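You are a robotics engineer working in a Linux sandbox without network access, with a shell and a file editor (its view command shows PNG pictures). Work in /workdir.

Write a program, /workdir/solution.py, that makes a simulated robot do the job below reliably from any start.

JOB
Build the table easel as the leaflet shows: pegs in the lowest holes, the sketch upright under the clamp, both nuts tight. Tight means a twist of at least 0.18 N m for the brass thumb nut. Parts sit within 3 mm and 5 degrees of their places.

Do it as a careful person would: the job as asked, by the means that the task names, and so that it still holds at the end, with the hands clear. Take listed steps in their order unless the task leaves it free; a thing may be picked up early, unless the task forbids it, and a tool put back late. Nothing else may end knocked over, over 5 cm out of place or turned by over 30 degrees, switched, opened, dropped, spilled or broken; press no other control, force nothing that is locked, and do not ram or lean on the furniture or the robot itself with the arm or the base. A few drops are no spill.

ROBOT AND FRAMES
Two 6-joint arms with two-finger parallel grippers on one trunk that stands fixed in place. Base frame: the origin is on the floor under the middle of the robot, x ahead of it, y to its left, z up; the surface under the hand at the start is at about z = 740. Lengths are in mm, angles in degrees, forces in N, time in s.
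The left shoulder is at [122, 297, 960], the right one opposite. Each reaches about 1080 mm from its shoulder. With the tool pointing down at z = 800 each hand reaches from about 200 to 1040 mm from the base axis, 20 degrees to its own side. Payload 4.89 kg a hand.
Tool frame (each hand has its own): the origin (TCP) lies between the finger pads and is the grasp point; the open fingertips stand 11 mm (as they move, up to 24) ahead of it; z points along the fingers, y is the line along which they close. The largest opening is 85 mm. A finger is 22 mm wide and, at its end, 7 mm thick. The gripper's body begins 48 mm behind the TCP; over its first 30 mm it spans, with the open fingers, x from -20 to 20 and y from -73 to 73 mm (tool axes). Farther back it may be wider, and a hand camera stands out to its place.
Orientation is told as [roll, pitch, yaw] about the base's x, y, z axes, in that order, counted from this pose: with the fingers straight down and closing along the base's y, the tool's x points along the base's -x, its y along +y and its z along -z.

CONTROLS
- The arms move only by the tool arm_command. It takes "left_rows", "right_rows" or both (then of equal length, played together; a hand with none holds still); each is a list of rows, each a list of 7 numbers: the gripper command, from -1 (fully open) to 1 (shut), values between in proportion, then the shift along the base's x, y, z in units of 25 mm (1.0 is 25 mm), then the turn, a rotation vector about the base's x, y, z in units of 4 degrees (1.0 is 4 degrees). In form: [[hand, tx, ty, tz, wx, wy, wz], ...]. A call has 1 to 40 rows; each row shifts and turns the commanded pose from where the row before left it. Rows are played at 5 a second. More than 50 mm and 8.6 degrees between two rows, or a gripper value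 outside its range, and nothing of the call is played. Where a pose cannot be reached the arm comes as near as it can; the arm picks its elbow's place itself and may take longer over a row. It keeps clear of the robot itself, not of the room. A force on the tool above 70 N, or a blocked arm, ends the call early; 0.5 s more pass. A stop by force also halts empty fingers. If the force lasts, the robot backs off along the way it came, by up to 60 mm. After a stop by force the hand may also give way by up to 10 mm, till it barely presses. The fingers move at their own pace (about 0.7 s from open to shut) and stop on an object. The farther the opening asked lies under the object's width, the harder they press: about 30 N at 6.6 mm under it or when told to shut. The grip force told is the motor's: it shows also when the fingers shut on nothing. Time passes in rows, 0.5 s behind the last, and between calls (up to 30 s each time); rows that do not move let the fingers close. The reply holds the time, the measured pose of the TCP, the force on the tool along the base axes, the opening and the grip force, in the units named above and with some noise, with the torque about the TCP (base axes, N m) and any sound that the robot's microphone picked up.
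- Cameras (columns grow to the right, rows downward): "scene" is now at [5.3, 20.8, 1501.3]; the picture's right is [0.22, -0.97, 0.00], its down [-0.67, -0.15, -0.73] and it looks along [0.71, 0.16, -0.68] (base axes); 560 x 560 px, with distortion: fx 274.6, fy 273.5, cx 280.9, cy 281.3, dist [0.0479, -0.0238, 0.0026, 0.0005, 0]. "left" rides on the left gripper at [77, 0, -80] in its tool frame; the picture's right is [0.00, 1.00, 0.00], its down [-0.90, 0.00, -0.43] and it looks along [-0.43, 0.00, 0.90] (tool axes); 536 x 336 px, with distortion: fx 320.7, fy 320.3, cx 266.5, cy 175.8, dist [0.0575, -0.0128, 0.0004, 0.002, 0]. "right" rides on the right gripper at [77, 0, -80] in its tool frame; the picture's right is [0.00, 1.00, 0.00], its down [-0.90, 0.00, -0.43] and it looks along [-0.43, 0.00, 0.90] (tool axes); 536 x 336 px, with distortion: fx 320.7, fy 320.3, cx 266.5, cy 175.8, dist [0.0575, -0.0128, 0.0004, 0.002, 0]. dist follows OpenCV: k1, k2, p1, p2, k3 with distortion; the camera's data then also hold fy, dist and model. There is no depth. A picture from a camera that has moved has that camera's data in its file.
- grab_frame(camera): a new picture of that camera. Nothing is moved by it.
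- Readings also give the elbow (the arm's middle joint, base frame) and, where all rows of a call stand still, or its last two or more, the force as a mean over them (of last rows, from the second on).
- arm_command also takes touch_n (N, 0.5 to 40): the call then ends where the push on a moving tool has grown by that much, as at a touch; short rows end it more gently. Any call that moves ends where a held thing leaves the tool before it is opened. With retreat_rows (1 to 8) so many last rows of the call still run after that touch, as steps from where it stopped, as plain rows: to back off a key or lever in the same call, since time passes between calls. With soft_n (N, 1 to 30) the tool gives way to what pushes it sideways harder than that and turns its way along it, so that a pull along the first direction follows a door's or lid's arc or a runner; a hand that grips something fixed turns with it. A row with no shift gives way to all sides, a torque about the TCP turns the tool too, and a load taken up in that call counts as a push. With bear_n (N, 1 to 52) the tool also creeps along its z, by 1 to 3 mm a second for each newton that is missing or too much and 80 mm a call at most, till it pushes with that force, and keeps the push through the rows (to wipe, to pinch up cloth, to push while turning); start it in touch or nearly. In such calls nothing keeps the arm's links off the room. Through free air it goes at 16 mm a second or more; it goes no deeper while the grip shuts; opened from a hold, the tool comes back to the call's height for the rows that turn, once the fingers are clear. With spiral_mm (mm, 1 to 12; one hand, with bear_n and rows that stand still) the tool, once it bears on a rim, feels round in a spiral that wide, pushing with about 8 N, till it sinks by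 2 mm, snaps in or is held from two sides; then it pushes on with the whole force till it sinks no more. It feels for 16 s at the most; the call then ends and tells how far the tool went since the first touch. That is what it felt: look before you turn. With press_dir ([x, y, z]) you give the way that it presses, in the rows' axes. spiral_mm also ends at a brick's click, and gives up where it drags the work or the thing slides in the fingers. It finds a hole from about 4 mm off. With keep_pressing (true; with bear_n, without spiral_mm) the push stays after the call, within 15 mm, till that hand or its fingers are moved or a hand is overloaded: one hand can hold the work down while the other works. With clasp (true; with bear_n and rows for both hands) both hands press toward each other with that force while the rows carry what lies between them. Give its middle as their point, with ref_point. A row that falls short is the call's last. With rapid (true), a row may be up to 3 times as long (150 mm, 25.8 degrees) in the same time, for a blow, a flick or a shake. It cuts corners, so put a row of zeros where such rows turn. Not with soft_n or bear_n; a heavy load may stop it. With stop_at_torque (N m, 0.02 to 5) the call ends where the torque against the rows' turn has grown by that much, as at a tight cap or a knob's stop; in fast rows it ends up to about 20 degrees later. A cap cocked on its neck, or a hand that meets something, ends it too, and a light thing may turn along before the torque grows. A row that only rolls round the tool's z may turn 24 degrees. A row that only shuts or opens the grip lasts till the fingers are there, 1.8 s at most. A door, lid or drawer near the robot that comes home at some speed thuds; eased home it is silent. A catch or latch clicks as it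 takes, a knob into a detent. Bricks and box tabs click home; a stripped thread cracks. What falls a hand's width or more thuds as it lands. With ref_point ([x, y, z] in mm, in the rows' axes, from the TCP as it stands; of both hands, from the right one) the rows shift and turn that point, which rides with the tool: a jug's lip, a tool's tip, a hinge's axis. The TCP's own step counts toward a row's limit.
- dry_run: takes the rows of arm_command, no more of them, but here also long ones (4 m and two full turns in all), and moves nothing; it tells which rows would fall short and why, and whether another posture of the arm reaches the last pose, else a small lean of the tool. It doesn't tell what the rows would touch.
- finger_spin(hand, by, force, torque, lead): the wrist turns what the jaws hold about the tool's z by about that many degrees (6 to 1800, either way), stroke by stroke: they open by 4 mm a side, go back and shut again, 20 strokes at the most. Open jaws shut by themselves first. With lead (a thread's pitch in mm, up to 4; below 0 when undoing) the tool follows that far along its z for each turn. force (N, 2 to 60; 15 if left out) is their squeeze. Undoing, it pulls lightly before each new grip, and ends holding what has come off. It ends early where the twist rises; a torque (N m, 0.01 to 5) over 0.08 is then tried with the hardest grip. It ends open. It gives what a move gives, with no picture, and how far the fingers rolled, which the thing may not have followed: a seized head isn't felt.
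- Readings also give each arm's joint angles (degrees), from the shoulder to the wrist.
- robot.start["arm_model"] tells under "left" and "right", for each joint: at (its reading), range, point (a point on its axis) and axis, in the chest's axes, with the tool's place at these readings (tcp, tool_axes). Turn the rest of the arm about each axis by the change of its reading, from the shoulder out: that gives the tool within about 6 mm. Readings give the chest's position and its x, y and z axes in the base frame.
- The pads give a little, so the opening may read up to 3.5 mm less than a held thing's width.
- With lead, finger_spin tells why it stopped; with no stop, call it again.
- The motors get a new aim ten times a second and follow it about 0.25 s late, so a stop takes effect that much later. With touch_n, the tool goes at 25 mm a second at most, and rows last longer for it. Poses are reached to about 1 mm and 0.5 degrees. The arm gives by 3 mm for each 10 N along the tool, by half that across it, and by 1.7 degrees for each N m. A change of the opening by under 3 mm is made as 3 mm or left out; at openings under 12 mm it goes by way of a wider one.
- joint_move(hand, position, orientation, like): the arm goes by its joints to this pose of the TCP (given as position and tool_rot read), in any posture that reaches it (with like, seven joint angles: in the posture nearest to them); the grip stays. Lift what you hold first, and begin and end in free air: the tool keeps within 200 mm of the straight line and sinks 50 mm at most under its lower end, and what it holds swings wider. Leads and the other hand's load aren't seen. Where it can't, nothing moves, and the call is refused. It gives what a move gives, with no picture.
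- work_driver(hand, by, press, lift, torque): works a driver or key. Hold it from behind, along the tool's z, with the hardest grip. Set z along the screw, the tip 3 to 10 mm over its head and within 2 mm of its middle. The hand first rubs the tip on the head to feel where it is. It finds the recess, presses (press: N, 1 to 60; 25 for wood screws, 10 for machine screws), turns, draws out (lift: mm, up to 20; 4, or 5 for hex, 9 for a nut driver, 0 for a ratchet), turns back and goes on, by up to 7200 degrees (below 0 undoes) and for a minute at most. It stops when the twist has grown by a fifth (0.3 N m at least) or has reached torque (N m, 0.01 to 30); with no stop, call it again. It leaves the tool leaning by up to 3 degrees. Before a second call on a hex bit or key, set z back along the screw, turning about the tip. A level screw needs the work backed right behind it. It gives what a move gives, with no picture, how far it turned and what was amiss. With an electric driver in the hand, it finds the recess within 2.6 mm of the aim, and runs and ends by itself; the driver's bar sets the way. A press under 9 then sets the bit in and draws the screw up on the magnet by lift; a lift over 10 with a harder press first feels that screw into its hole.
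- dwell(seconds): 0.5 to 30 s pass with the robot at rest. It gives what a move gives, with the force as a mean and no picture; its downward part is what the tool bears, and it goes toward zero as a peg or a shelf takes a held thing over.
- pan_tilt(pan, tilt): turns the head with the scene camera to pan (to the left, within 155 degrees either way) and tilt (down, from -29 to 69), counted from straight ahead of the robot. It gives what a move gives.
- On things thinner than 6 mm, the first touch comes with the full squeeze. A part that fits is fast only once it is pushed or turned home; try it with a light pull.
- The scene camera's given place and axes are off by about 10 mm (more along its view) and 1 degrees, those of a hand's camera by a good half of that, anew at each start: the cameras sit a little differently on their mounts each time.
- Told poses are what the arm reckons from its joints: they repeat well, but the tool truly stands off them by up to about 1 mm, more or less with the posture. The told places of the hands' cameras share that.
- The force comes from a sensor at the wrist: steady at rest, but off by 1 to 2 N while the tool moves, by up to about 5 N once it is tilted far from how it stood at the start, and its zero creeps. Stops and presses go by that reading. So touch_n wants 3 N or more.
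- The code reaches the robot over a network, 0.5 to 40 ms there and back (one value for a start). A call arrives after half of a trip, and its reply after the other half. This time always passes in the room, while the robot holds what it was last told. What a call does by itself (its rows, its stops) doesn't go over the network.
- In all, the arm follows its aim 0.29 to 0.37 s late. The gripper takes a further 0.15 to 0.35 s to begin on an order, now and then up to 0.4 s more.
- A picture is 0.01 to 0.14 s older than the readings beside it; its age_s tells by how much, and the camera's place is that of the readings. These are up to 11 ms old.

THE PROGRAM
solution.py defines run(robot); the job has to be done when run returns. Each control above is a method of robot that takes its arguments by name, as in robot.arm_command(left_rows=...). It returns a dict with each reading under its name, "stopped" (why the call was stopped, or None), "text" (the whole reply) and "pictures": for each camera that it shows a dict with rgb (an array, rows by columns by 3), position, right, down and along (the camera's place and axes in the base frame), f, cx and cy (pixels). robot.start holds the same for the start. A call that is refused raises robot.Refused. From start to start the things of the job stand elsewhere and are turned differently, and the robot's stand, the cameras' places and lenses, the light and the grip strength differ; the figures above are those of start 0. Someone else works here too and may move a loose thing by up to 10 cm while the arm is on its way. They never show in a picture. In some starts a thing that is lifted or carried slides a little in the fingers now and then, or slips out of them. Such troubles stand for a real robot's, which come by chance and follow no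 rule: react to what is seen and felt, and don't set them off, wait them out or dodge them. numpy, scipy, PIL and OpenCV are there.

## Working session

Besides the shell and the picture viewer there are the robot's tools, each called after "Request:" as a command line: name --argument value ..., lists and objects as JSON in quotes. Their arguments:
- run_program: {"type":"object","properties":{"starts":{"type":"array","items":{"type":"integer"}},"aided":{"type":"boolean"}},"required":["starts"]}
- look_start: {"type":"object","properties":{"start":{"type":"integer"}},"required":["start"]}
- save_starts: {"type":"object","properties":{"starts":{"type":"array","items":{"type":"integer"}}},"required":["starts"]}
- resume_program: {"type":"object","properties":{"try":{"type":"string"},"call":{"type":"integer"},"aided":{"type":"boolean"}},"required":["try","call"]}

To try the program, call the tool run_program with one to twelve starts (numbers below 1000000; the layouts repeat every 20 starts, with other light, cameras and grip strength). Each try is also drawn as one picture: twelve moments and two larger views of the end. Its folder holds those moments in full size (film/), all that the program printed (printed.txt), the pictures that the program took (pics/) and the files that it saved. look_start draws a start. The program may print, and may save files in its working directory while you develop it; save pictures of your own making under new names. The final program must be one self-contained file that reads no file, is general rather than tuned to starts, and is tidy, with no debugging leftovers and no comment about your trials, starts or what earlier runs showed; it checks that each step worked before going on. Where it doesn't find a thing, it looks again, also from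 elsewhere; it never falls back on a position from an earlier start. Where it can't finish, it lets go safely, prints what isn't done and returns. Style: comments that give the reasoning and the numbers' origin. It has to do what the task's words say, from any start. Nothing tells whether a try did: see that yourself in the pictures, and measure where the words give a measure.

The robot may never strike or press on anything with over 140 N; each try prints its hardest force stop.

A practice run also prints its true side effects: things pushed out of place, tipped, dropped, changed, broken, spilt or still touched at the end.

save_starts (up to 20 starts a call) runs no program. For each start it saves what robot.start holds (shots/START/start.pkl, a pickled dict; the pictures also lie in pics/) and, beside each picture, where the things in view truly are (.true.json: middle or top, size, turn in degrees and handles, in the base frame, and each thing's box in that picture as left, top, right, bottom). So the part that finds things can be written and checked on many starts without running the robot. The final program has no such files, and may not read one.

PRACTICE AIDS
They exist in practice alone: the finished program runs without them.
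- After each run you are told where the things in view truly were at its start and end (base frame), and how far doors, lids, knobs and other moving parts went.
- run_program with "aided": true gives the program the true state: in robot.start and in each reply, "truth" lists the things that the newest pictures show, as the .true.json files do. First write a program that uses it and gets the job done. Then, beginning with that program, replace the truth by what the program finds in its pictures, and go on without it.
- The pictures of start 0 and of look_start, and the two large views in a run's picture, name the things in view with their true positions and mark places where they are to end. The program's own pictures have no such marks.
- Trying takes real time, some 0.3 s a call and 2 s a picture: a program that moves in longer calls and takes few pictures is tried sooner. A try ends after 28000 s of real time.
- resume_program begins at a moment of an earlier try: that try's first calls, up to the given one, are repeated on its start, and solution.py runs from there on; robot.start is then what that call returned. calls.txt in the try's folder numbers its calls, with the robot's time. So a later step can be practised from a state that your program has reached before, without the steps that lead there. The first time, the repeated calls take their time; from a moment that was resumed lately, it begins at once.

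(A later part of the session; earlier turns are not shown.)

View /workdir/m0.png

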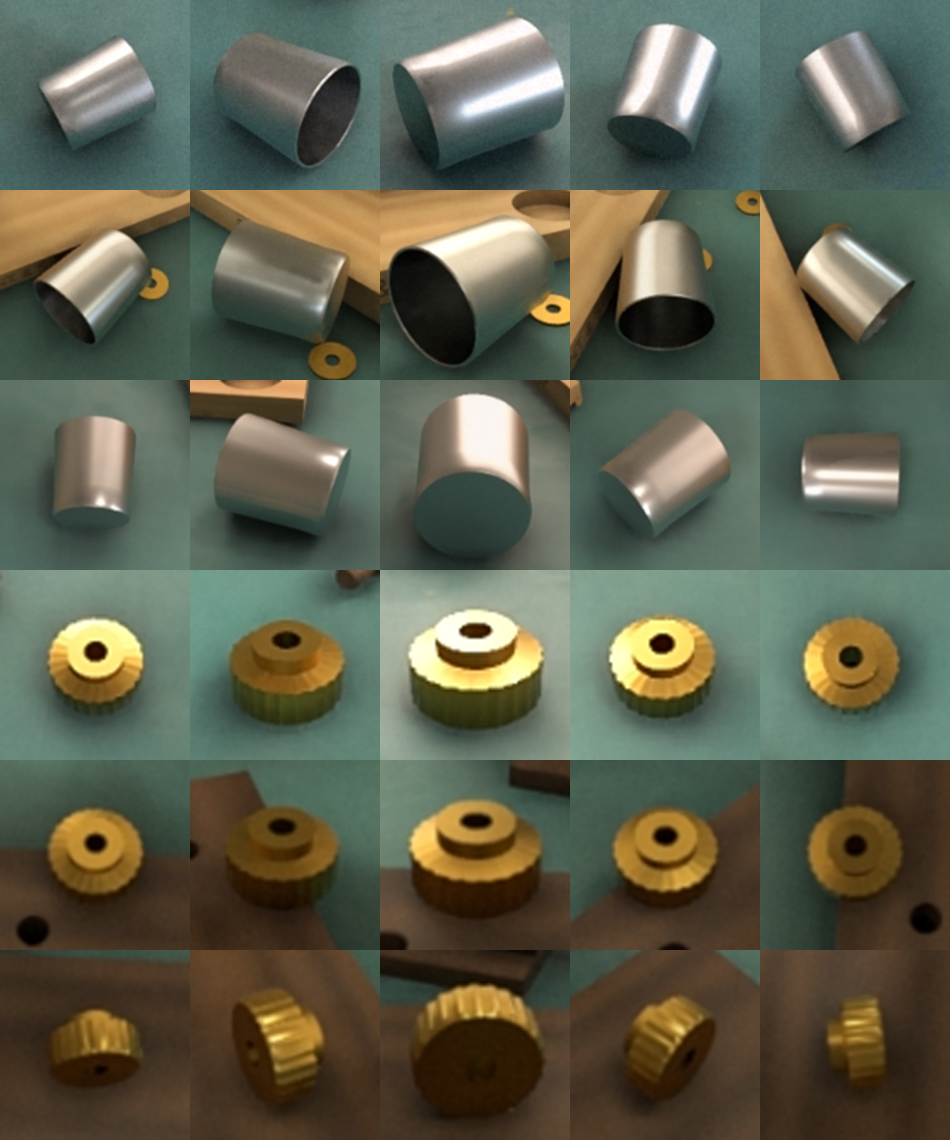

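```bash
cd /workdir/dev && wc -l p*.py x_dev.py && cat p1_geometry.py p2_shapes.py p3_parts.py
```

```text
    83 p1_geometry.py
    97 p2_shapes.py
   159 p3_parts.py
   151 p4_fit.py
   210 p5_arm.py
   171 p6_room.py
   209 p7_sight.py
   248 p8_hands.py
   579 p9_job.py
    33 x_dev.py
  1940 total
import collections
import copy
import functools
import itertools

import cv2
import numpy as np
from scipy import ndimage
from scipy.spatial.distance import cdist
from scipy.spatial.transform import Rotation

# ---------------------------------------------------------------------------
# Poses: 4 x 4 matrices, lengths in mm, angles in degrees.
# ---------------------------------------------------------------------------
X, Y, Z = np.eye(3)
inv = np.linalg.inv


def unit(v):
    v = np.asarray(v, float)
    return v / np.linalg.norm(v, axis=-1, keepdims=True)


def shift(x=0.0, y=0.0, z=0.0):
    T = np.eye(4)
    T[:3, 3] = x, y, z
    return T


def turn(rotvec):
    T = np.eye(4)
    T[:3, :3] = cv2.Rodrigues(np.radians(np.asarray(rotvec, float)))[0]
    return T


def rx(a):
    return turn(X * a)


def ry(a):
    return turn(Y * a)


def rz(a):
    return turn(Z * a)


def apply(T, points):
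    return np.asarray(points, float) @ T[:3, :3].T + T[:3, 3]


def rotvec_of(T):
    return Rotation.from_matrix(T[:3, :3]).as_rotvec(degrees=True)


def twist(v):
    """The pose that shifts by v[:3] and turns by the rotation vector v[3:]."""
    T = turn(v[3:])
    T[:3, 3] = v[:3]
    return T


def untwist(T):
    return np.r_[T[:3, 3], rotvec_of(T)]


def moved(T, offset):
    """T shifted along the base's axes."""
    return shift(*offset) @ T


def gap(A, B):
    """Distance and angle between two poses."""
    d = untwist(inv(A) @ B)
    return np.linalg.norm(d[:3]), np.linalg.norm(d[3:])


def heading(v):
    return np.degrees(np.arctan2(v[1], v[0]))


def wrap(angle):
    return (angle + 180.0) % 360.0 - 180.0


# ---------------------------------------------------------------------------
# Shapes: the edges by which a thing is seen, and the solids by which it hides
# other things and stands in the hand's way.
# ---------------------------------------------------------------------------
class Shape:
    def __init__(self):
        self.samples = []   # point, tangent, worth, normals of the two faces at the edge
        self.rounds = []    # cylinders and cones, whose outline depends on the viewpoint
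        self.solids = []    # (pose, half sizes) of boxes

    def edge(self, a, b, n1, n2=None, step=4.0):
        a, b = np.asarray(a, float), np.asarray(b, float)
        length = np.linalg.norm(b - a)
        n = max(3, int(length / step))
        inset = min(1.5, 0.2 * length) / length     # corners blur into the next edge
        worth = min(1, 60 / length)                 # a long edge also fits when slid along itself
        for t in np.linspace(inset, 1 - inset, n):
            self.samples.append(np.r_[a + t * (b - a), (b - a) / length, worth, n1, n1 if n2 is None else n2])

    def box(self, size, pose, skip=()):
        """A box; skip names faces or pairs of faces ("-z", "+y+z") that show no edges."""
        half = np.asarray(size, float) / 2
        self.solids.append((pose, half))
        for i, j in ((0, 1), (0, 2), (1, 2)):
            k = 3 - i - j
            for si, sj in itertools.product((-1, 1), repeat=2):
                fi, fj = "-+"[si > 0] + "xyz"[i], "-+"[sj > 0] + "xyz"[j]
                if fi in skip or fj in skip or fi + fj in skip:
                    continue
                ends = np.zeros((2, 3))
                ends[:, i], ends[:, j], ends[:, k] = si * half[i], sj * half[j], (-half[k], half[k])
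                self.edge(*apply(pose, ends), si * pose[:3, i], sj * pose[:3, j])

    def rim(self, pose, width, depth):
        """The rim of a square hole in the face whose outward normal is the pose's z."""
        corners = apply(pose, np.array([[-1, -1, 0], [1, -1, 0], [1, 1, 0], [-1, 1, 0]]) * [width / 2, depth / 2, 0])
        for a, b in zip(corners, np.roll(corners, -1, 0)):
            self.edge(a, b, pose[:3, 2], step=2.0)

    def ring(self, pose, diameter, outer=False):
        """A round edge in the face whose outward normal is the pose's z."""
        for a in np.linspace(0, 2 * np.pi, int(np.clip(1.6 * diameter, 16, 56)), endpoint=False):
            out = pose[:3, :3] @ [np.cos(a), np.sin(a), 0]
            n = pose[:3, 2]
            self.samples.append(np.r_[pose[:3, 3] + out * diameter / 2, np.cross(n, out), 1, n, out if outer else n])

    def round(self, pose, z0, z1, d0, d1=None):
        """The side of a cylinder or cone along the pose's z."""
        d1 = d0 if d1 is None else d1
        self.rounds.append((pose, z0, z1, d0 / 2, d1 / 2))

    def seen_from(self, eye):
        """The edge points that face an eye given in the shape's frame, with tangents and worths."""
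        if not isinstance(self.samples, np.ndarray):
            self.samples = np.array(self.samples).reshape(-1, 13)
        s = self.samples
        to_eye = unit(eye - s[:, :3])
        s = s[np.maximum((s[:, 7:10] * to_eye).sum(1), (s[:, 10:] * to_eye).sum(1)) > 0.12]
        rows = [s[:, :7]]
        for pose, z0, z1, r0, r1 in self.rounds:
            e = apply(inv(pose), eye)
            dist = np.hypot(e[0], e[1])
            r_eye = r0 + (r1 - r0) * (e[2] - z0) / (z1 - z0)
            if dist < 1.2 * abs(r_eye) + 0.2 * abs(e[2] - z0):
                continue
            t = np.linspace(0.1, 0.9, max(4, int((z1 - z0) / 2)))[:, None]
            for side in (-1, 1):
                a = np.arctan2(e[1], e[0]) + side * np.arccos(r_eye / dist)
                p0, p1 = apply(pose, [[r * np.cos(a), r * np.sin(a), z] for r, z in ((r0, z0), (r1, z1))])
                rows.append(np.c_[p0 + t * (p1 - p0), np.tile([*unit(p1 - p0), 1], (len(t), 1))])
        rows = np.vstack(rows)
        return rows[:, :3], rows[:, 3:6], rows[:, 6]


def hidden(points, eye, solids, grow=-0.3):
    """Which points lie behind one of the boxes, seen from the eye."""
    out = np.zeros(len(points), bool)
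    for pose, half in solids:
        back = inv(pose)
        p, e = apply(back, points), apply(back, eye)
        d = e - p
        d[np.abs(d) < 1e-9] = 1e-9
        t0, t1 = (-half - grow - p) / d, (half + grow - p) / d
        near, far = np.minimum(t0, t1).max(1), np.maximum(t0, t1).min(1)
        out |= (near < far) & (far > 0) & (near < 1)
    return out


def placed(shape, pose):
    """The shape's solids at a pose."""
    return [(pose @ p, half) for p, half in shape.solids]


def corners(pose, half):
    return apply(pose, list(itertools.product(*[(-h, h) for h in half])))


# ---------------------------------------------------------------------------
# The kit. Sizes were measured on the parts; places follow the leaflet.
# In each part's frame x runs along the easel's width, -y is the front and z is up.
# ---------------------------------------------------------------------------
SPAN = 60.0             # the uprights stand this far to each side of the middle
PLATE = 19.8            # the top of the base's plate, which stands on low feet
SOCKET_DEPTH = 36.0
POST = 235.0            # an upright's wood; its stud goes on to STUD_TIP
STUD_TIP = 257.0
LOW_HOLE = 68.0         # the lowest of three peg holes, 35 mm apart
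BOARD = 12.0            # thickness of ledge, clamp and rail
LEDGE_Z = LOW_HOLE + 7  # the ledge lies on the pegs' 14 mm heads
CANVAS = np.array([178.0, 16.0, 127.0])
SOCKETS = shift(0, 28.6, 57.3) @ rx(-10)            # top of the base's block, leaning back
FEET = SOCKETS @ shift(0, 0, -SOCKET_DEPTH)         # the sockets' floors
# A socket is 0.5 mm wider than its upright, which therefore sags back by 0.8 degrees more.
EASEL = FEET @ shift(0, 0, SOCKET_DEPTH / 2) @ rx(-0.8) @ shift(0, 0, -SOCKET_DEPTH / 2)
RECESS = shift(82, -50, PLATE)
FLIP = rx(180)
ROUND = ("peg", "washer", "nut", "cup")
SEATS = {                                           # where the block keeps its small parts
    "nut": [shift(60, -28, 20), shift(60, 28, 20)],
    "washer": [shift(-70, -24, 28), shift(-15, -24, 28)],
    "peg": [shift(-70, 24, 4), shift(-15, 24, 4)],
}


def base_shape():
    s = Shape()
    s.box((240, 160, 17), shift(0, 0, PLATE - 8.5))
    s.solids.append((shift(0, 0, 1.5), np.array([110.0, 70.0, 1.5])))
    s.box((190, 38, 44), SOCKETS @ shift(0, 0, -22), skip=("-z",))
    for side in (-1, 1):
        s.rim(SOCKETS @ shift(side * SPAN), 22.5, 16.5)
    s.ring(RECESS, 44.4)
    return s


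def upright_shape():
    s = Shape()
    s.box((22, 16, POST - 8), shift(0, 0, POST / 2), skip=("-z", "+z"))
    for z, up in ((0, -1), (POST, 1)):      # the ends have chamfers 2 mm wide and 4 mm high
        for side in (-1, 1):
            s.edge((-11, 8 * side, z - 4 * up), (11, 8 * side, z - 4 * up), side * Y, unit((0, 2 * side, up)), step=2)
            s.edge((11 * side, -8, z - 4 * up), (11 * side, 8, z - 4 * up), side * X, unit((2 * side, 0, up)), step=2)
            s.edge((-9, 6 * side, z), (9, 6 * side, z), up * Z, unit((0, 2 * side, up)), step=2)
            s.edge((9 * side, -6, z), (9 * side, 6, z), up * Z, unit((2 * side, 0, up)), step=2)
        s.solids.append((shift(0, 0, z - 2 * up), np.array([9.0, 6.0, 2.0])))
    for k in range(3):
        for side in (-1, 1):
            s.ring(shift(0, 8 * side, LOW_HOLE + 35 * k) @ rx(-90 * side), 8.2)
    s.round(shift(), POST, STUD_TIP - 1, 5.8)
    s.ring(shift(0, 0, STUD_TIP), 3.9, outer=True)      # the flat on the stud's chamfered tip
    s.solids.append((shift(0, 0, (POST + STUD_TIP) / 2 - 1), np.array([2.0, 2.0, 11.5])))
    return s


def slider_shape(length):
    """Ledge or clamp; the origin is on the board's underside, between the square holes."""
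    s = Shape()
    for side in (-1, 1):
        s.rim(shift(side * SPAN, 0, BOARD), 23, 17)
        s.rim(shift(side * SPAN) @ FLIP, 23, 17)
    if length == 200:       # the ledge: one lip, on top at the front
        s.box((length, 50, BOARD), shift(0, -9, 6), skip=("-y+z",))
        s.box((length, 3.8, 5.4), shift(0, -32, 14.7), skip=("-z",))
    else:                   # the clamp: two lips underneath
        s.box((length, 50, BOARD), shift(0, -9, 6), skip=("-y-z", "+y-z"))
        for y in (-32, 14):
            s.box((length, 3.8, 5.4), shift(0, y, -2.7), skip=("+z",))
    return s


def rail_shape():
    s = Shape()
    s.box((170, 24, BOARD), shift(0, 0, 6))
    for side in (-1, 1):
        s.ring(shift(side * SPAN, 0, BOARD), 7.9)
        s.ring(shift(side * SPAN) @ FLIP, 7.9)
    return s


def turned_shape(*sections, bore=None):
    """A round part from (z0, z1, d0, d1) sections; its solids are the inscribed boxes."""
    s = Shape()
    for z0, z1, d0, d1 in sections:
        if z1 - z0 > 3:
            s.round(shift(), z0, z1, d0, d1)
        s.ring(shift(0, 0, z0) @ FLIP, d0, outer=True)
        s.ring(shift(0, 0, z1), d1, outer=True)
        for a in (0, 30, 60):
            s.solids.append((shift(0, 0, (z0 + z1) / 2) @ rz(a), np.array([0.35 * d0, 0.35 * d0, (z1 - z0) / 2])))
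    if bore:
        s.ring(shift(0, 0, sections[0][0]) @ FLIP, bore)
        s.ring(shift(0, 0, sections[-1][1]), bore)
    return s


def peg_shape():
    """The origin is at the tip of the 16 mm pin, which tapers over its first 2 mm."""
    s = turned_shape((1.7, 16, 7.7, 7.7), (16.4, 47.7, 13.7, 13.7))
    s.solids.append((shift(0, 0, 1), np.array([1.8, 1.8, 1.0])))
    return s


def cup_shape():
    """The polished wall mirrors the table, so only the rim is a dependable edge."""
    s = Shape()
    s.ring(shift(0, 0, 49.3), 48.0, outer=True)
    s.ring(shift(0, 0, 49.6), 45.0)
    for a in (0, 30, 60):
        s.solids.append((shift(0, 0, 24) @ rz(a), np.array([16.0, 16.0, 24.0])))
    return s


def plain_shape(size, lift=0.0):
    s = Shape()
    s.box(size, shift(0, 0, lift + size[2] / 2))
    return s


def leaflet_shape():
    """A card that leans back by 32 degrees, and the foot plate behind it."""
    s = Shape()
    s.box((425, 2, 312), rx(-32) @ shift(0, 1, 156), skip=("+y",))
    s.solids.append((shift(0, 75, 2), np.array([212.0, 75.0, 2.0])))
    return s


def block_shape():
    """The small parts' block, with a ridge under each washer."""
    s = plain_shape((200, 100, 20))
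    s.solids += [(seat @ shift(0, 0, -4), np.array([5.0, 18.0, 4.0])) for seat in SEATS["washer"]]
    return s


def holder_shape():
    s = plain_shape((120, 70, 8))
    s.solids.append((shift(0, 0, 15), np.array([60.0, 16.0, 15.0])))
    return s


SHAPES = {
    "base": base_shape(),
    "upright": upright_shape(),
    "peg": peg_shape(),
    "ledge": slider_shape(200),
    "canvas": plain_shape(CANVAS),
    "clamp": slider_shape(164),
    "rail": rail_shape(),
    "washer": turned_shape((0, 2, 21, 21), bore=6.4),
    "nut": turned_shape((0, 4.5, 14, 14), (4.5, 15, 25.8, 25), bore=6.2),
    "cup": cup_shape(),
    "block": block_shape(),
    "holder": holder_shape(),
    "leaflet": leaflet_shape(),
}
```

```bash
cd /workdir/dev && cat p4_fit.py p5_arm.py
```

```text
# ---------------------------------------------------------------------------
# Pictures, and fitting a shape's edges to them.
# ---------------------------------------------------------------------------
class View:
    """A hand camera's picture, with its lens and its pose."""

    def __init__(self, picture, arm):
        self.rgb = np.asarray(picture["rgb"])
        self.size = np.array(self.rgb.shape[1::-1])
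        self.f = np.array([picture["f"], picture.get("fy", picture["f"])])
        self.c = np.array([picture["cx"], picture["cy"]])
        self.dist = np.asarray(picture.get("dist", np.zeros(5)), float)
        self.arm, self.tool, self.width = arm, arm.pose, arm.width
        self.load = []      # the boxes of what the hand held, once that is measured
        self.hang()
        # Brightness and two colour differences. Colour weighs double: it tells things
        # apart, while brightness also steps at shadows.
        r, g, b = np.moveaxis(cv2.GaussianBlur(self.rgb.astype(np.float32), (0, 0), 0.6), 2, 0)
        self.tones = np.dstack([(r + g + b) / 3, r - g, 0.5 * (r + g) - b])

    def hang(self):
        """Set the pose by the arm's camera mount, and mark the pixels that show the fingers.
        The camera's told place strays from the told TCP by about 2 mm, whichever way the
        hand is turned. The fingers go by the TCP, so the camera is hung on that."""
        self.pose = self.tool @ self.arm.mount
        self.blind = self.covered([(self.tool @ T, half) for T, half in finger_boxes(self.width)], 3)

    def covered(self, solids, border):
        """The pixels that the boxes cover, with a border."""
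        mask = np.zeros(self.rgb.shape[:2], np.uint8)
        for solid in solids:
            points = apply(inv(self.pose), corners(*solid))
            if points[:, 2].min() > 10:
                cv2.fillConvexPoly(mask, cv2.convexHull(self.pixels(points).astype(np.int32)), 1)
        return cv2.dilate(mask, np.ones((2 * border + 1,) * 2, np.uint8)) > 0

    def tints(self):
        """Logarithms of red over green, blue over green and green. A camera's colour cast
        and gain only add a constant to each."""
        r, g, b = np.moveaxis(np.log(cv2.GaussianBlur(self.rgb.astype(np.float32), (0, 0), 0.8) + 4), 2, 0)
        return np.dstack([r - g, b - g, g])

    def pixels(self, in_camera):
        x, y = (in_camera[:, :2] / np.maximum(in_camera[:, 2:], 1.0)).T
        k1, k2, p1, p2, k3 = self.dist
        r2 = np.minimum(x * x + y * y, 2.5)
        radial = 1 + r2 * (k1 + r2 * (k2 + r2 * k3))
        return np.c_[x * radial + 2 * p1 * x * y + p2 * (r2 + 2 * x * x),
                     y * radial + p1 * (r2 + 2 * y * y) + 2 * p2 * x * y] * self.f + self.c

    def project(self, points):
        return self.pixels(apply(inv(self.pose), np.reshape(points, (-1, 3))))

    def shows(self, uv, border=3):
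        ok = ((uv > border) & (uv < self.size - 1 - border)).all(1)
        ok[ok] = ~self.blind[uv[ok, 1].round().astype(int), uv[ok, 0].round().astype(int)]
        return ok

    def rays(self, uv):
        lens = np.array([[self.f[0], 0, self.c[0]], [0, self.f[1], self.c[1]], [0, 0, 1]])
        p = cv2.undistortPoints(np.reshape(uv, (-1, 1, 2)).astype(float), lens, self.dist).reshape(-1, 2)
        return unit(np.c_[p, np.ones(len(p))] @ self.pose[:3, :3].T)

    def at_height(self, uv, z):
        rays = self.rays(uv)
        return self.pose[:3, 3] + rays * ((z - self.pose[2, 3]) / rays[:, 2:])

    def steps(self, uv, normal, reach):
        """The steepness of the picture along each normal, every half pixel."""
        offsets = np.arange(-reach - 1, reach + 1.01, 0.5)
        tangent = normal[:, ::-1] * [-1, 1]
        profile = 0
        for side in (-1.2, 0, 1.2):
            grid = (uv + side * tangent)[:, None] + offsets[:, None] * normal[:, None]
            profile = profile + cv2.remap(self.tones, grid.astype(np.float32), None, cv2.INTER_CUBIC,
                                          borderMode=cv2.BORDER_REPLICATE) / 3
        return offsets[2:-2], np.linalg.norm(profile[:, 4:] - profile[:, :-4], axis=2) / 2


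class Trace:
    """The edge points of one shape in one picture, each with the steps found near it."""
    FAINT = 2.5     # grey levels a pixel: wood grain and the cameras' noise stay under this

    def __init__(self, view, shape, in_camera, screens=()):
        self.view = view
        eye = inv(in_camera)[:3, 3]
        points, tangents, worth = shape.seen_from(eye)
        cam = apply(in_camera, points)
        uv = view.pixels(cam)
        along = view.pixels(apply(in_camera, points + 0.5 * tangents)) - uv
        keep = (cam[:, 2] > 30) & view.shows(uv) & (np.linalg.norm(along, axis=1) * cam[:, 2] > 0.15 * view.f[0])
        keep[keep] = ~hidden(points[keep], eye, shape.solids)
        keep[keep] = ~hidden(apply(view.pose, cam[keep]), view.pose[:3, 3], [*screens, *view.load], 0.8)
        self.points, self.uv, self.worth = points[keep], uv[keep], worth[keep]
        self.normal = unit(along[keep])[:, ::-1] * [-1, 1]

    def search(self, reach):
        """Keep the three steepest steps within reach of each point."""
        self.found = np.full((len(self.uv), 3), 1e3)
        self.steep = np.zeros((len(self.uv), 3))
        if len(self.uv):
            offsets, s = self.view.steps(self.uv, self.normal, reach)
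            a, b, c = s[:, :-2], s[:, 1:-1], s[:, 2:]
            peaks = np.where((b >= a) & (b > c) & (b > self.FAINT), b, 0)
            where = offsets[1:-1] + 0.25 * (a - c) / np.minimum(a - 2 * b + c, -1e-6)
            best = np.argsort(-peaks, 1)[:, :3]
            self.steep = np.take_along_axis(peaks, best, 1)
            self.found = np.where(self.steep > 0, np.take_along_axis(where, best, 1), 1e3)
        return self

    def across(self, in_camera):
        return ((self.view.pixels(apply(in_camera, self.points)) - self.uv) * self.normal).sum(1)

    def match(self, across, scale):
        """Each point's distance to its likeliest step, and a weight that discounts strays."""
        miss = self.found - across[:, None]
        weight = self.steep / (self.steep + 8) / (1 + (miss / scale) ** 2) ** 2
        best = weight.argmax(1)[:, None]
        return np.take_along_axis(miss, best, 1)[:, 0], np.take_along_axis(weight, best, 1)[:, 0]


def adjust(sightings, poses, sigma, reaches=(8, 4, 2.5)):
    """Fit parameters so that shapes meet the edges in pictures.

    sightings: (view, shape, screens) each; poses(x): each shape's pose in its
    camera's frame; sigma: how far each parameter may be off beforehand.
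    Returns the parameters and the last traces with their misses.
    """
    sigma = np.asarray(sigma, float)
    x = np.zeros(len(sigma))
    for reach in reaches:
        traces = [Trace(view, shape, T, screens).search(reach)
                  for (view, shape, screens), T in zip(sightings, poses(x))]

        def across(at):
            return [t.across(T) for t, T in zip(traces, poses(at))]

        start, x0 = np.concatenate(across(x)), x.copy()
        slope = np.array([(np.concatenate(across(x + 0.01 * e)) - start) / 0.01 for e in np.eye(len(x))]).T
        cuts = np.cumsum([len(t.uv) for t in traces])[:-1]
        for scale in np.geomspace(0.8 * reach, 0.25 * reach, 6):
            now = np.split(start + slope @ (x - x0), cuts)
            miss, weight = map(np.concatenate, zip(*[t.match(a, scale) for t, a in zip(traces, now)]))
            # Neighbouring points share their errors, so each counts as good to 1 px only.
            normal = slope.T @ (slope * weight[:, None]) + np.diag(sigma ** -2)
            x = x + np.linalg.solve(normal, slope.T @ (weight * miss) - x / sigma ** 2)
    for t, a in zip(traces, across(x)):
        t.miss = t.match(a, 1.0)[0]
    return x, traces


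# ---------------------------------------------------------------------------
# One arm: its kinematics, the room it takes, and its moves.
# ---------------------------------------------------------------------------
DOWN = np.diag([-1.0, 1.0, -1.0, 1.0])      # the tool at roll = pitch = yaw = 0
CAMERA = shift(77, 0, -80)                  # the hand camera's mount in the tool frame
CAMERA[:3, :3] = np.array([Y, unit((-0.903, 0, -0.43)), unit((-0.43, 0, 0.903))]).T


class Trouble(Exception):
    """A step did not work out; the text says how."""


def tip_reach(width):
    """How far the fingertips stand ahead of the TCP: 11 mm open, 24 mm nearly shut,
    swinging on 57 mm links in between."""
    return 24 - 57 + np.sqrt(57 ** 2 - (width / 2 - 6.3) ** 2)


def finger_boxes(width):
    """Pad, finger and knuckle on each side, as boxes in the tool frame."""
    tip, y = tip_reach(width), width / 2
    return [(shift(0, side * (y + dy), tip + dz), np.array(half)) for side in (-1, 1)
            for dy, dz, half in ((3.7, -19, (11, 3.7, 19)), (10, -22, (8, 4, 17)), (16, -53, (18, 16, 18)))]


def pad_shape(width):
    """The edges of the finger pads' inner faces, short of their rounded corners."""
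    s, tip = Shape(), tip_reach(width)
    for side in (-1, 1):
        y = side * (width / 2 + 0.1)
        for x in (-11, 11):
            s.edge((x, y, tip - 32), (x, y, tip - 4), -side * Y, step=1.5)
        s.edge((-8, y, tip), (8, y, tip), -side * Y, step=1.5)
        s.edge((11, y + side * 1.0, tip - 1.2), (11, y + side * 6.2, tip - 1.2), X, step=0.5)
    return s


@functools.lru_cache(maxsize=64)
def hand_balls(width):
    """The gripper as balls (x, y, z, radius) in the tool frame."""
    tip, y = tip_reach(width), width / 2
    balls = [(0, 0, -68, 22), (0, 0, -108, 40), (0, 0, -140, 42), (0, 0, -185, 42),   # body and flange
             (-42, 0, -88, 17), (-42, 0, -106, 17), (55, 0, -100, 10), (81, 0, -89, 20)]  # boxes, camera
    for side in (-1, 1):
        balls += [(x, side * (y + 3.5), tip - back, 3.5) for x in (-7.5, 0, 7.5) for back in (3.5, 12, 22)]
        balls += [(0, side * (y + 8), tip - 14, 7), (0, side * (y + 8), tip - 26, 8), (0, side * 25, -68, 21)]
        for x in (-7, 7):
            balls += [(x, side * (y + 14), tip - 46, 12), (x, side * (38 + 0.28 * width), -50 - 0.1 * width, 12),
                      (x, side * (46 + 0.17 * width), -66 - 0.12 * width, 12)]
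    return np.array(balls)


def between(A, B, step=25.0, angle=7.0, spin=0):
    """Poses from A (left out) to B: the TCP goes straight, the tool's axis swings the short
    way, and the tool rolls about that axis, by spin whole turns more than it must."""
    axis = np.cross(A[:3, 2], B[:3, 2])
    swing = np.degrees(np.arctan2(np.linalg.norm(axis), A[:3, 2] @ B[:3, 2]))
    axis = axis / (np.linalg.norm(axis) + 1e-12)
    roll = heading((inv(turn(axis * swing) @ A) @ B)[:3, 0]) + 360 * spin
    n = max(1, int(np.ceil(max(np.linalg.norm(B[:3, 3] - A[:3, 3]) / step, np.hypot(swing, roll) / angle))))
    poses = []
    for t in np.arange(1, n + 1) / n:
        T = turn(axis * swing * t) @ A @ rz(roll * t)
        T[:3, 3] = (1 - t) * A[:3, 3] + t * B[:3, 3]
        poses.append(T)
    return poses


def angle_about(axis, a, b):
    a, b = a - axis * (a @ axis), b - axis * (b @ axis)
    return np.degrees(np.arctan2(axis @ np.cross(a, b), a @ b))


class Arm:
    def __init__(self, robot, side):
        self.robot, self.side = robot, side
        self.sign = 1 if side == "left" else -1
        model = robot.start["arm_model"][side]
        chest = shift(*robot.start["chest position"])
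        chest[:3, :3] = np.array(robot.start["chest axes"]).T
        used = [0, 1, 3, 4, 5, 6]       # the model's third joint is a fixed dummy
        self.at = np.array(model["at"])[used]
        self.range = np.array(model["range"])[used]
        self.points = apply(chest, np.array(model["point"])[used])
        self.axes = unit(np.array(model["axis"])[used] @ chest[:3, :3].T)
        self.tool = shift(*model["tcp"])
        self.tool[:3, :3] = np.array(model["tool_axes"]).T
        self.tool = chest @ self.tool
        self.mount = CAMERA             # the camera's pose in the tool frame, until it is measured
        self.teal = None                # the tints of the table top in this camera
        self.opening = 85.0             # as asked for
        self.rest = shift(470, 460 * self.sign, 1160) @ DOWN    # where it waits, clear of the work
        self.load = self.hold = None    # the thing in the fingers, and how it was taken
        self.gripped = None             # its pose in the tool frame, going by the grip alone
        self.lost = False               # whether it has slipped out
        self.way_out = None             # in close quarters: the pose to back straight out to
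        self.read(robot.start)
        self.aim = self.pose

    def read(self, reply):
        self.reply = reply
        heard(self)  #DEV
        self.pose = Rotation.from_euler("xyz", reply[self.side + "_tool_rot"], degrees=True).as_rotvec(degrees=True)
        self.pose = shift(*reply[self.side + "_position"]) @ turn(self.pose) @ DOWN
        self.force = np.array(reply.get(self.side + "_mean force", reply[self.side + "_contact_force"]), float)
        self.torque = np.array(reply[self.side + "_ft_torque"], float)
        self.width = float(reply[self.side + "_width"])
        self.squeeze = float(reply[self.side + "_gripper_force"])
        return reply

    def posture(self, T):
        """Joint angles for a tool pose, with the elbow and wrist bent as at the start, and
        the points along the arm; None where the pose is out of reach."""
        up, lift, _, _, cross, roll = self.axes
        p = self.points
        wrist0 = p[5] + roll * ((p[4] - p[5]) @ roll)       # where the last two axes meet
        wrist = apply(T @ inv(self.tool), wrist0)
        offset, out = (wrist0 - p[0]) @ lift, (wrist - p[0])[:2]
        if np.linalg.norm(out) < abs(offset) + 80:
            return None
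        pan = (heading(out) + np.degrees(np.arccos(offset / np.linalg.norm(out))) - heading(lift)) * up[2]
        swivel = shift(*p[0]) @ turn(up * pan) @ shift(*-p[0])
        T, wrist = inv(swivel) @ T, apply(inv(swivel), wrist)
        z0, z = self.tool[:3, 2], T[:3, 2]
        if abs(z @ lift) > 0.94:        # within 20 degrees of the wrist's singular pose
            return None
        pitch = angle_about(lift, np.cross(lift, z0), np.cross(lift, z))
        tilt = turn(lift * pitch)
        bend = angle_about(cross, z0, tilt[:3, :3].T @ z)
        spin = angle_about(roll, self.tool[:3, 0], (tilt @ turn(cross * bend))[:3, :3].T @ T[:3, 0])
        fore_end = wrist + apply(tilt, p[3] - wrist0)
        upper, fore, span = (v - lift * (v @ lift) for v in (p[2] - p[1], p[3] - p[2], fore_end - p[1]))
        a, b, c = (np.linalg.norm(v) for v in (upper, fore, span))
        if not abs(a - b) < c < a + b:
            return None
        elbow = np.degrees(np.arccos((c * c - a * a - b * b) / (2 * a * b))) - angle_about(lift, upper, fore)
        shoulder = angle_about(lift, upper + apply(turn(lift * elbow), fore), span)
        change = np.array([pan, shoulder, elbow, (pitch - shoulder - elbow) * (self.axes[3] @ lift), bend, spin])
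        middle = self.range.mean(1)
        q = middle + wrap(self.at + change - middle)
        knee = p[1] + apply(turn(lift * shoulder), p[2] - p[1])
        chain = [knee + lift * ((p[3] - p[2]) @ lift), fore_end, wrist + apply(tilt, p[4] - wrist0), wrist]
        return q, apply(swivel, chain)

    def slack(self, q):
        """Degrees left to the nearest joint stop. A straight elbow counts as one from 12
        degrees before: there the model's 6 mm of doubt matter."""
        return min((q - self.range[:, 0] - [0, 0, 10, 0, 0, 0]).min(), (self.range[:, 1] - q).min())

    def balls(self, T, width, chain):
        """Hand, wrist and forearm as balls in the base frame."""
        hand = hand_balls(width)
        links = [np.c_[np.linspace(a, b, n), np.full(n, 52.0)]
                 for a, b, n in zip(chain, chain[1:], (8, 3, 3))]
        return np.vstack([np.c_[apply(T, hand[:, :3]), hand[:, 3]]] + links)

    def rows(self, poses):
        rows, last = [], self.aim
        for T in poses:
            rows.append([1 - self.opening / 42.5, *(T[:3, 3] - last[:3, 3]) / 25, *rotvec_of(T @ inv(last)) / 4])
            last = T
        return [[float(v) for v in row] for row in rows]

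    def play(self, poses, **options):
        """Run through the poses; returns why the arm stopped early, or None."""
        for i in range(0, len(poses), 40):
            chunk = poses[i:i + 40]
            reply = self.read(self.robot.arm_command(**{self.side + "_rows": self.rows(chunk)}, **options))
            self.aim = chunk[-1]
            # A push bends the arm by up to 0.3 mm a newton; any more is a shortfall.
            off, askew = gap(self.aim, self.pose)
            short = off > 6 + 0.35 * np.linalg.norm(self.force) or askew > 4
            if reply["stopped"] or short or "bear_n" in options:
                self.aim = self.pose
            if self.load and "left the tool" in str(reply["stopped"]):
                self.lost = True
                raise Trouble("the %s has slipped out of the fingers" % self.load.kind)
            if reply["stopped"] or (short and "bear_n" not in options):
                return reply["stopped"] or "the arm fell short"
        return None

    def line(self, T, step=25.0, rest=0, **options):
        """Go straight to T, then stand for some rows, which gives a mean force."""
        return self.play(between(self.aim, T, step) + [T] * rest, **options)

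    def settle(self, T):
        """Go to T and take out the millimetre by which the arm stops off its aim."""
        aim = T
        for _ in range(4):
            stopped = self.line(aim, 5, rest=1)
            miss = T[:3, 3] - self.pose[:3, 3]
            if stopped or not 0.3 < np.linalg.norm(miss) < 3:
                break
            aim = moved(aim, miss)
        return stopped

    def back_out(self):
        if self.way_out is not None:
            self.line(self.way_out, 12)
            self.way_out = None

    def jaws(self, opening):
        self.opening = float(np.clip(opening, 0, 85))
        self.play([self.aim] * 3)

    def look(self):
        return keep(View(self.robot.grab_frame(camera=self.side)["pictures"][self.side], self))  #DEV
        return View(self.robot.grab_frame(camera=self.side)["pictures"][self.side], self)
```

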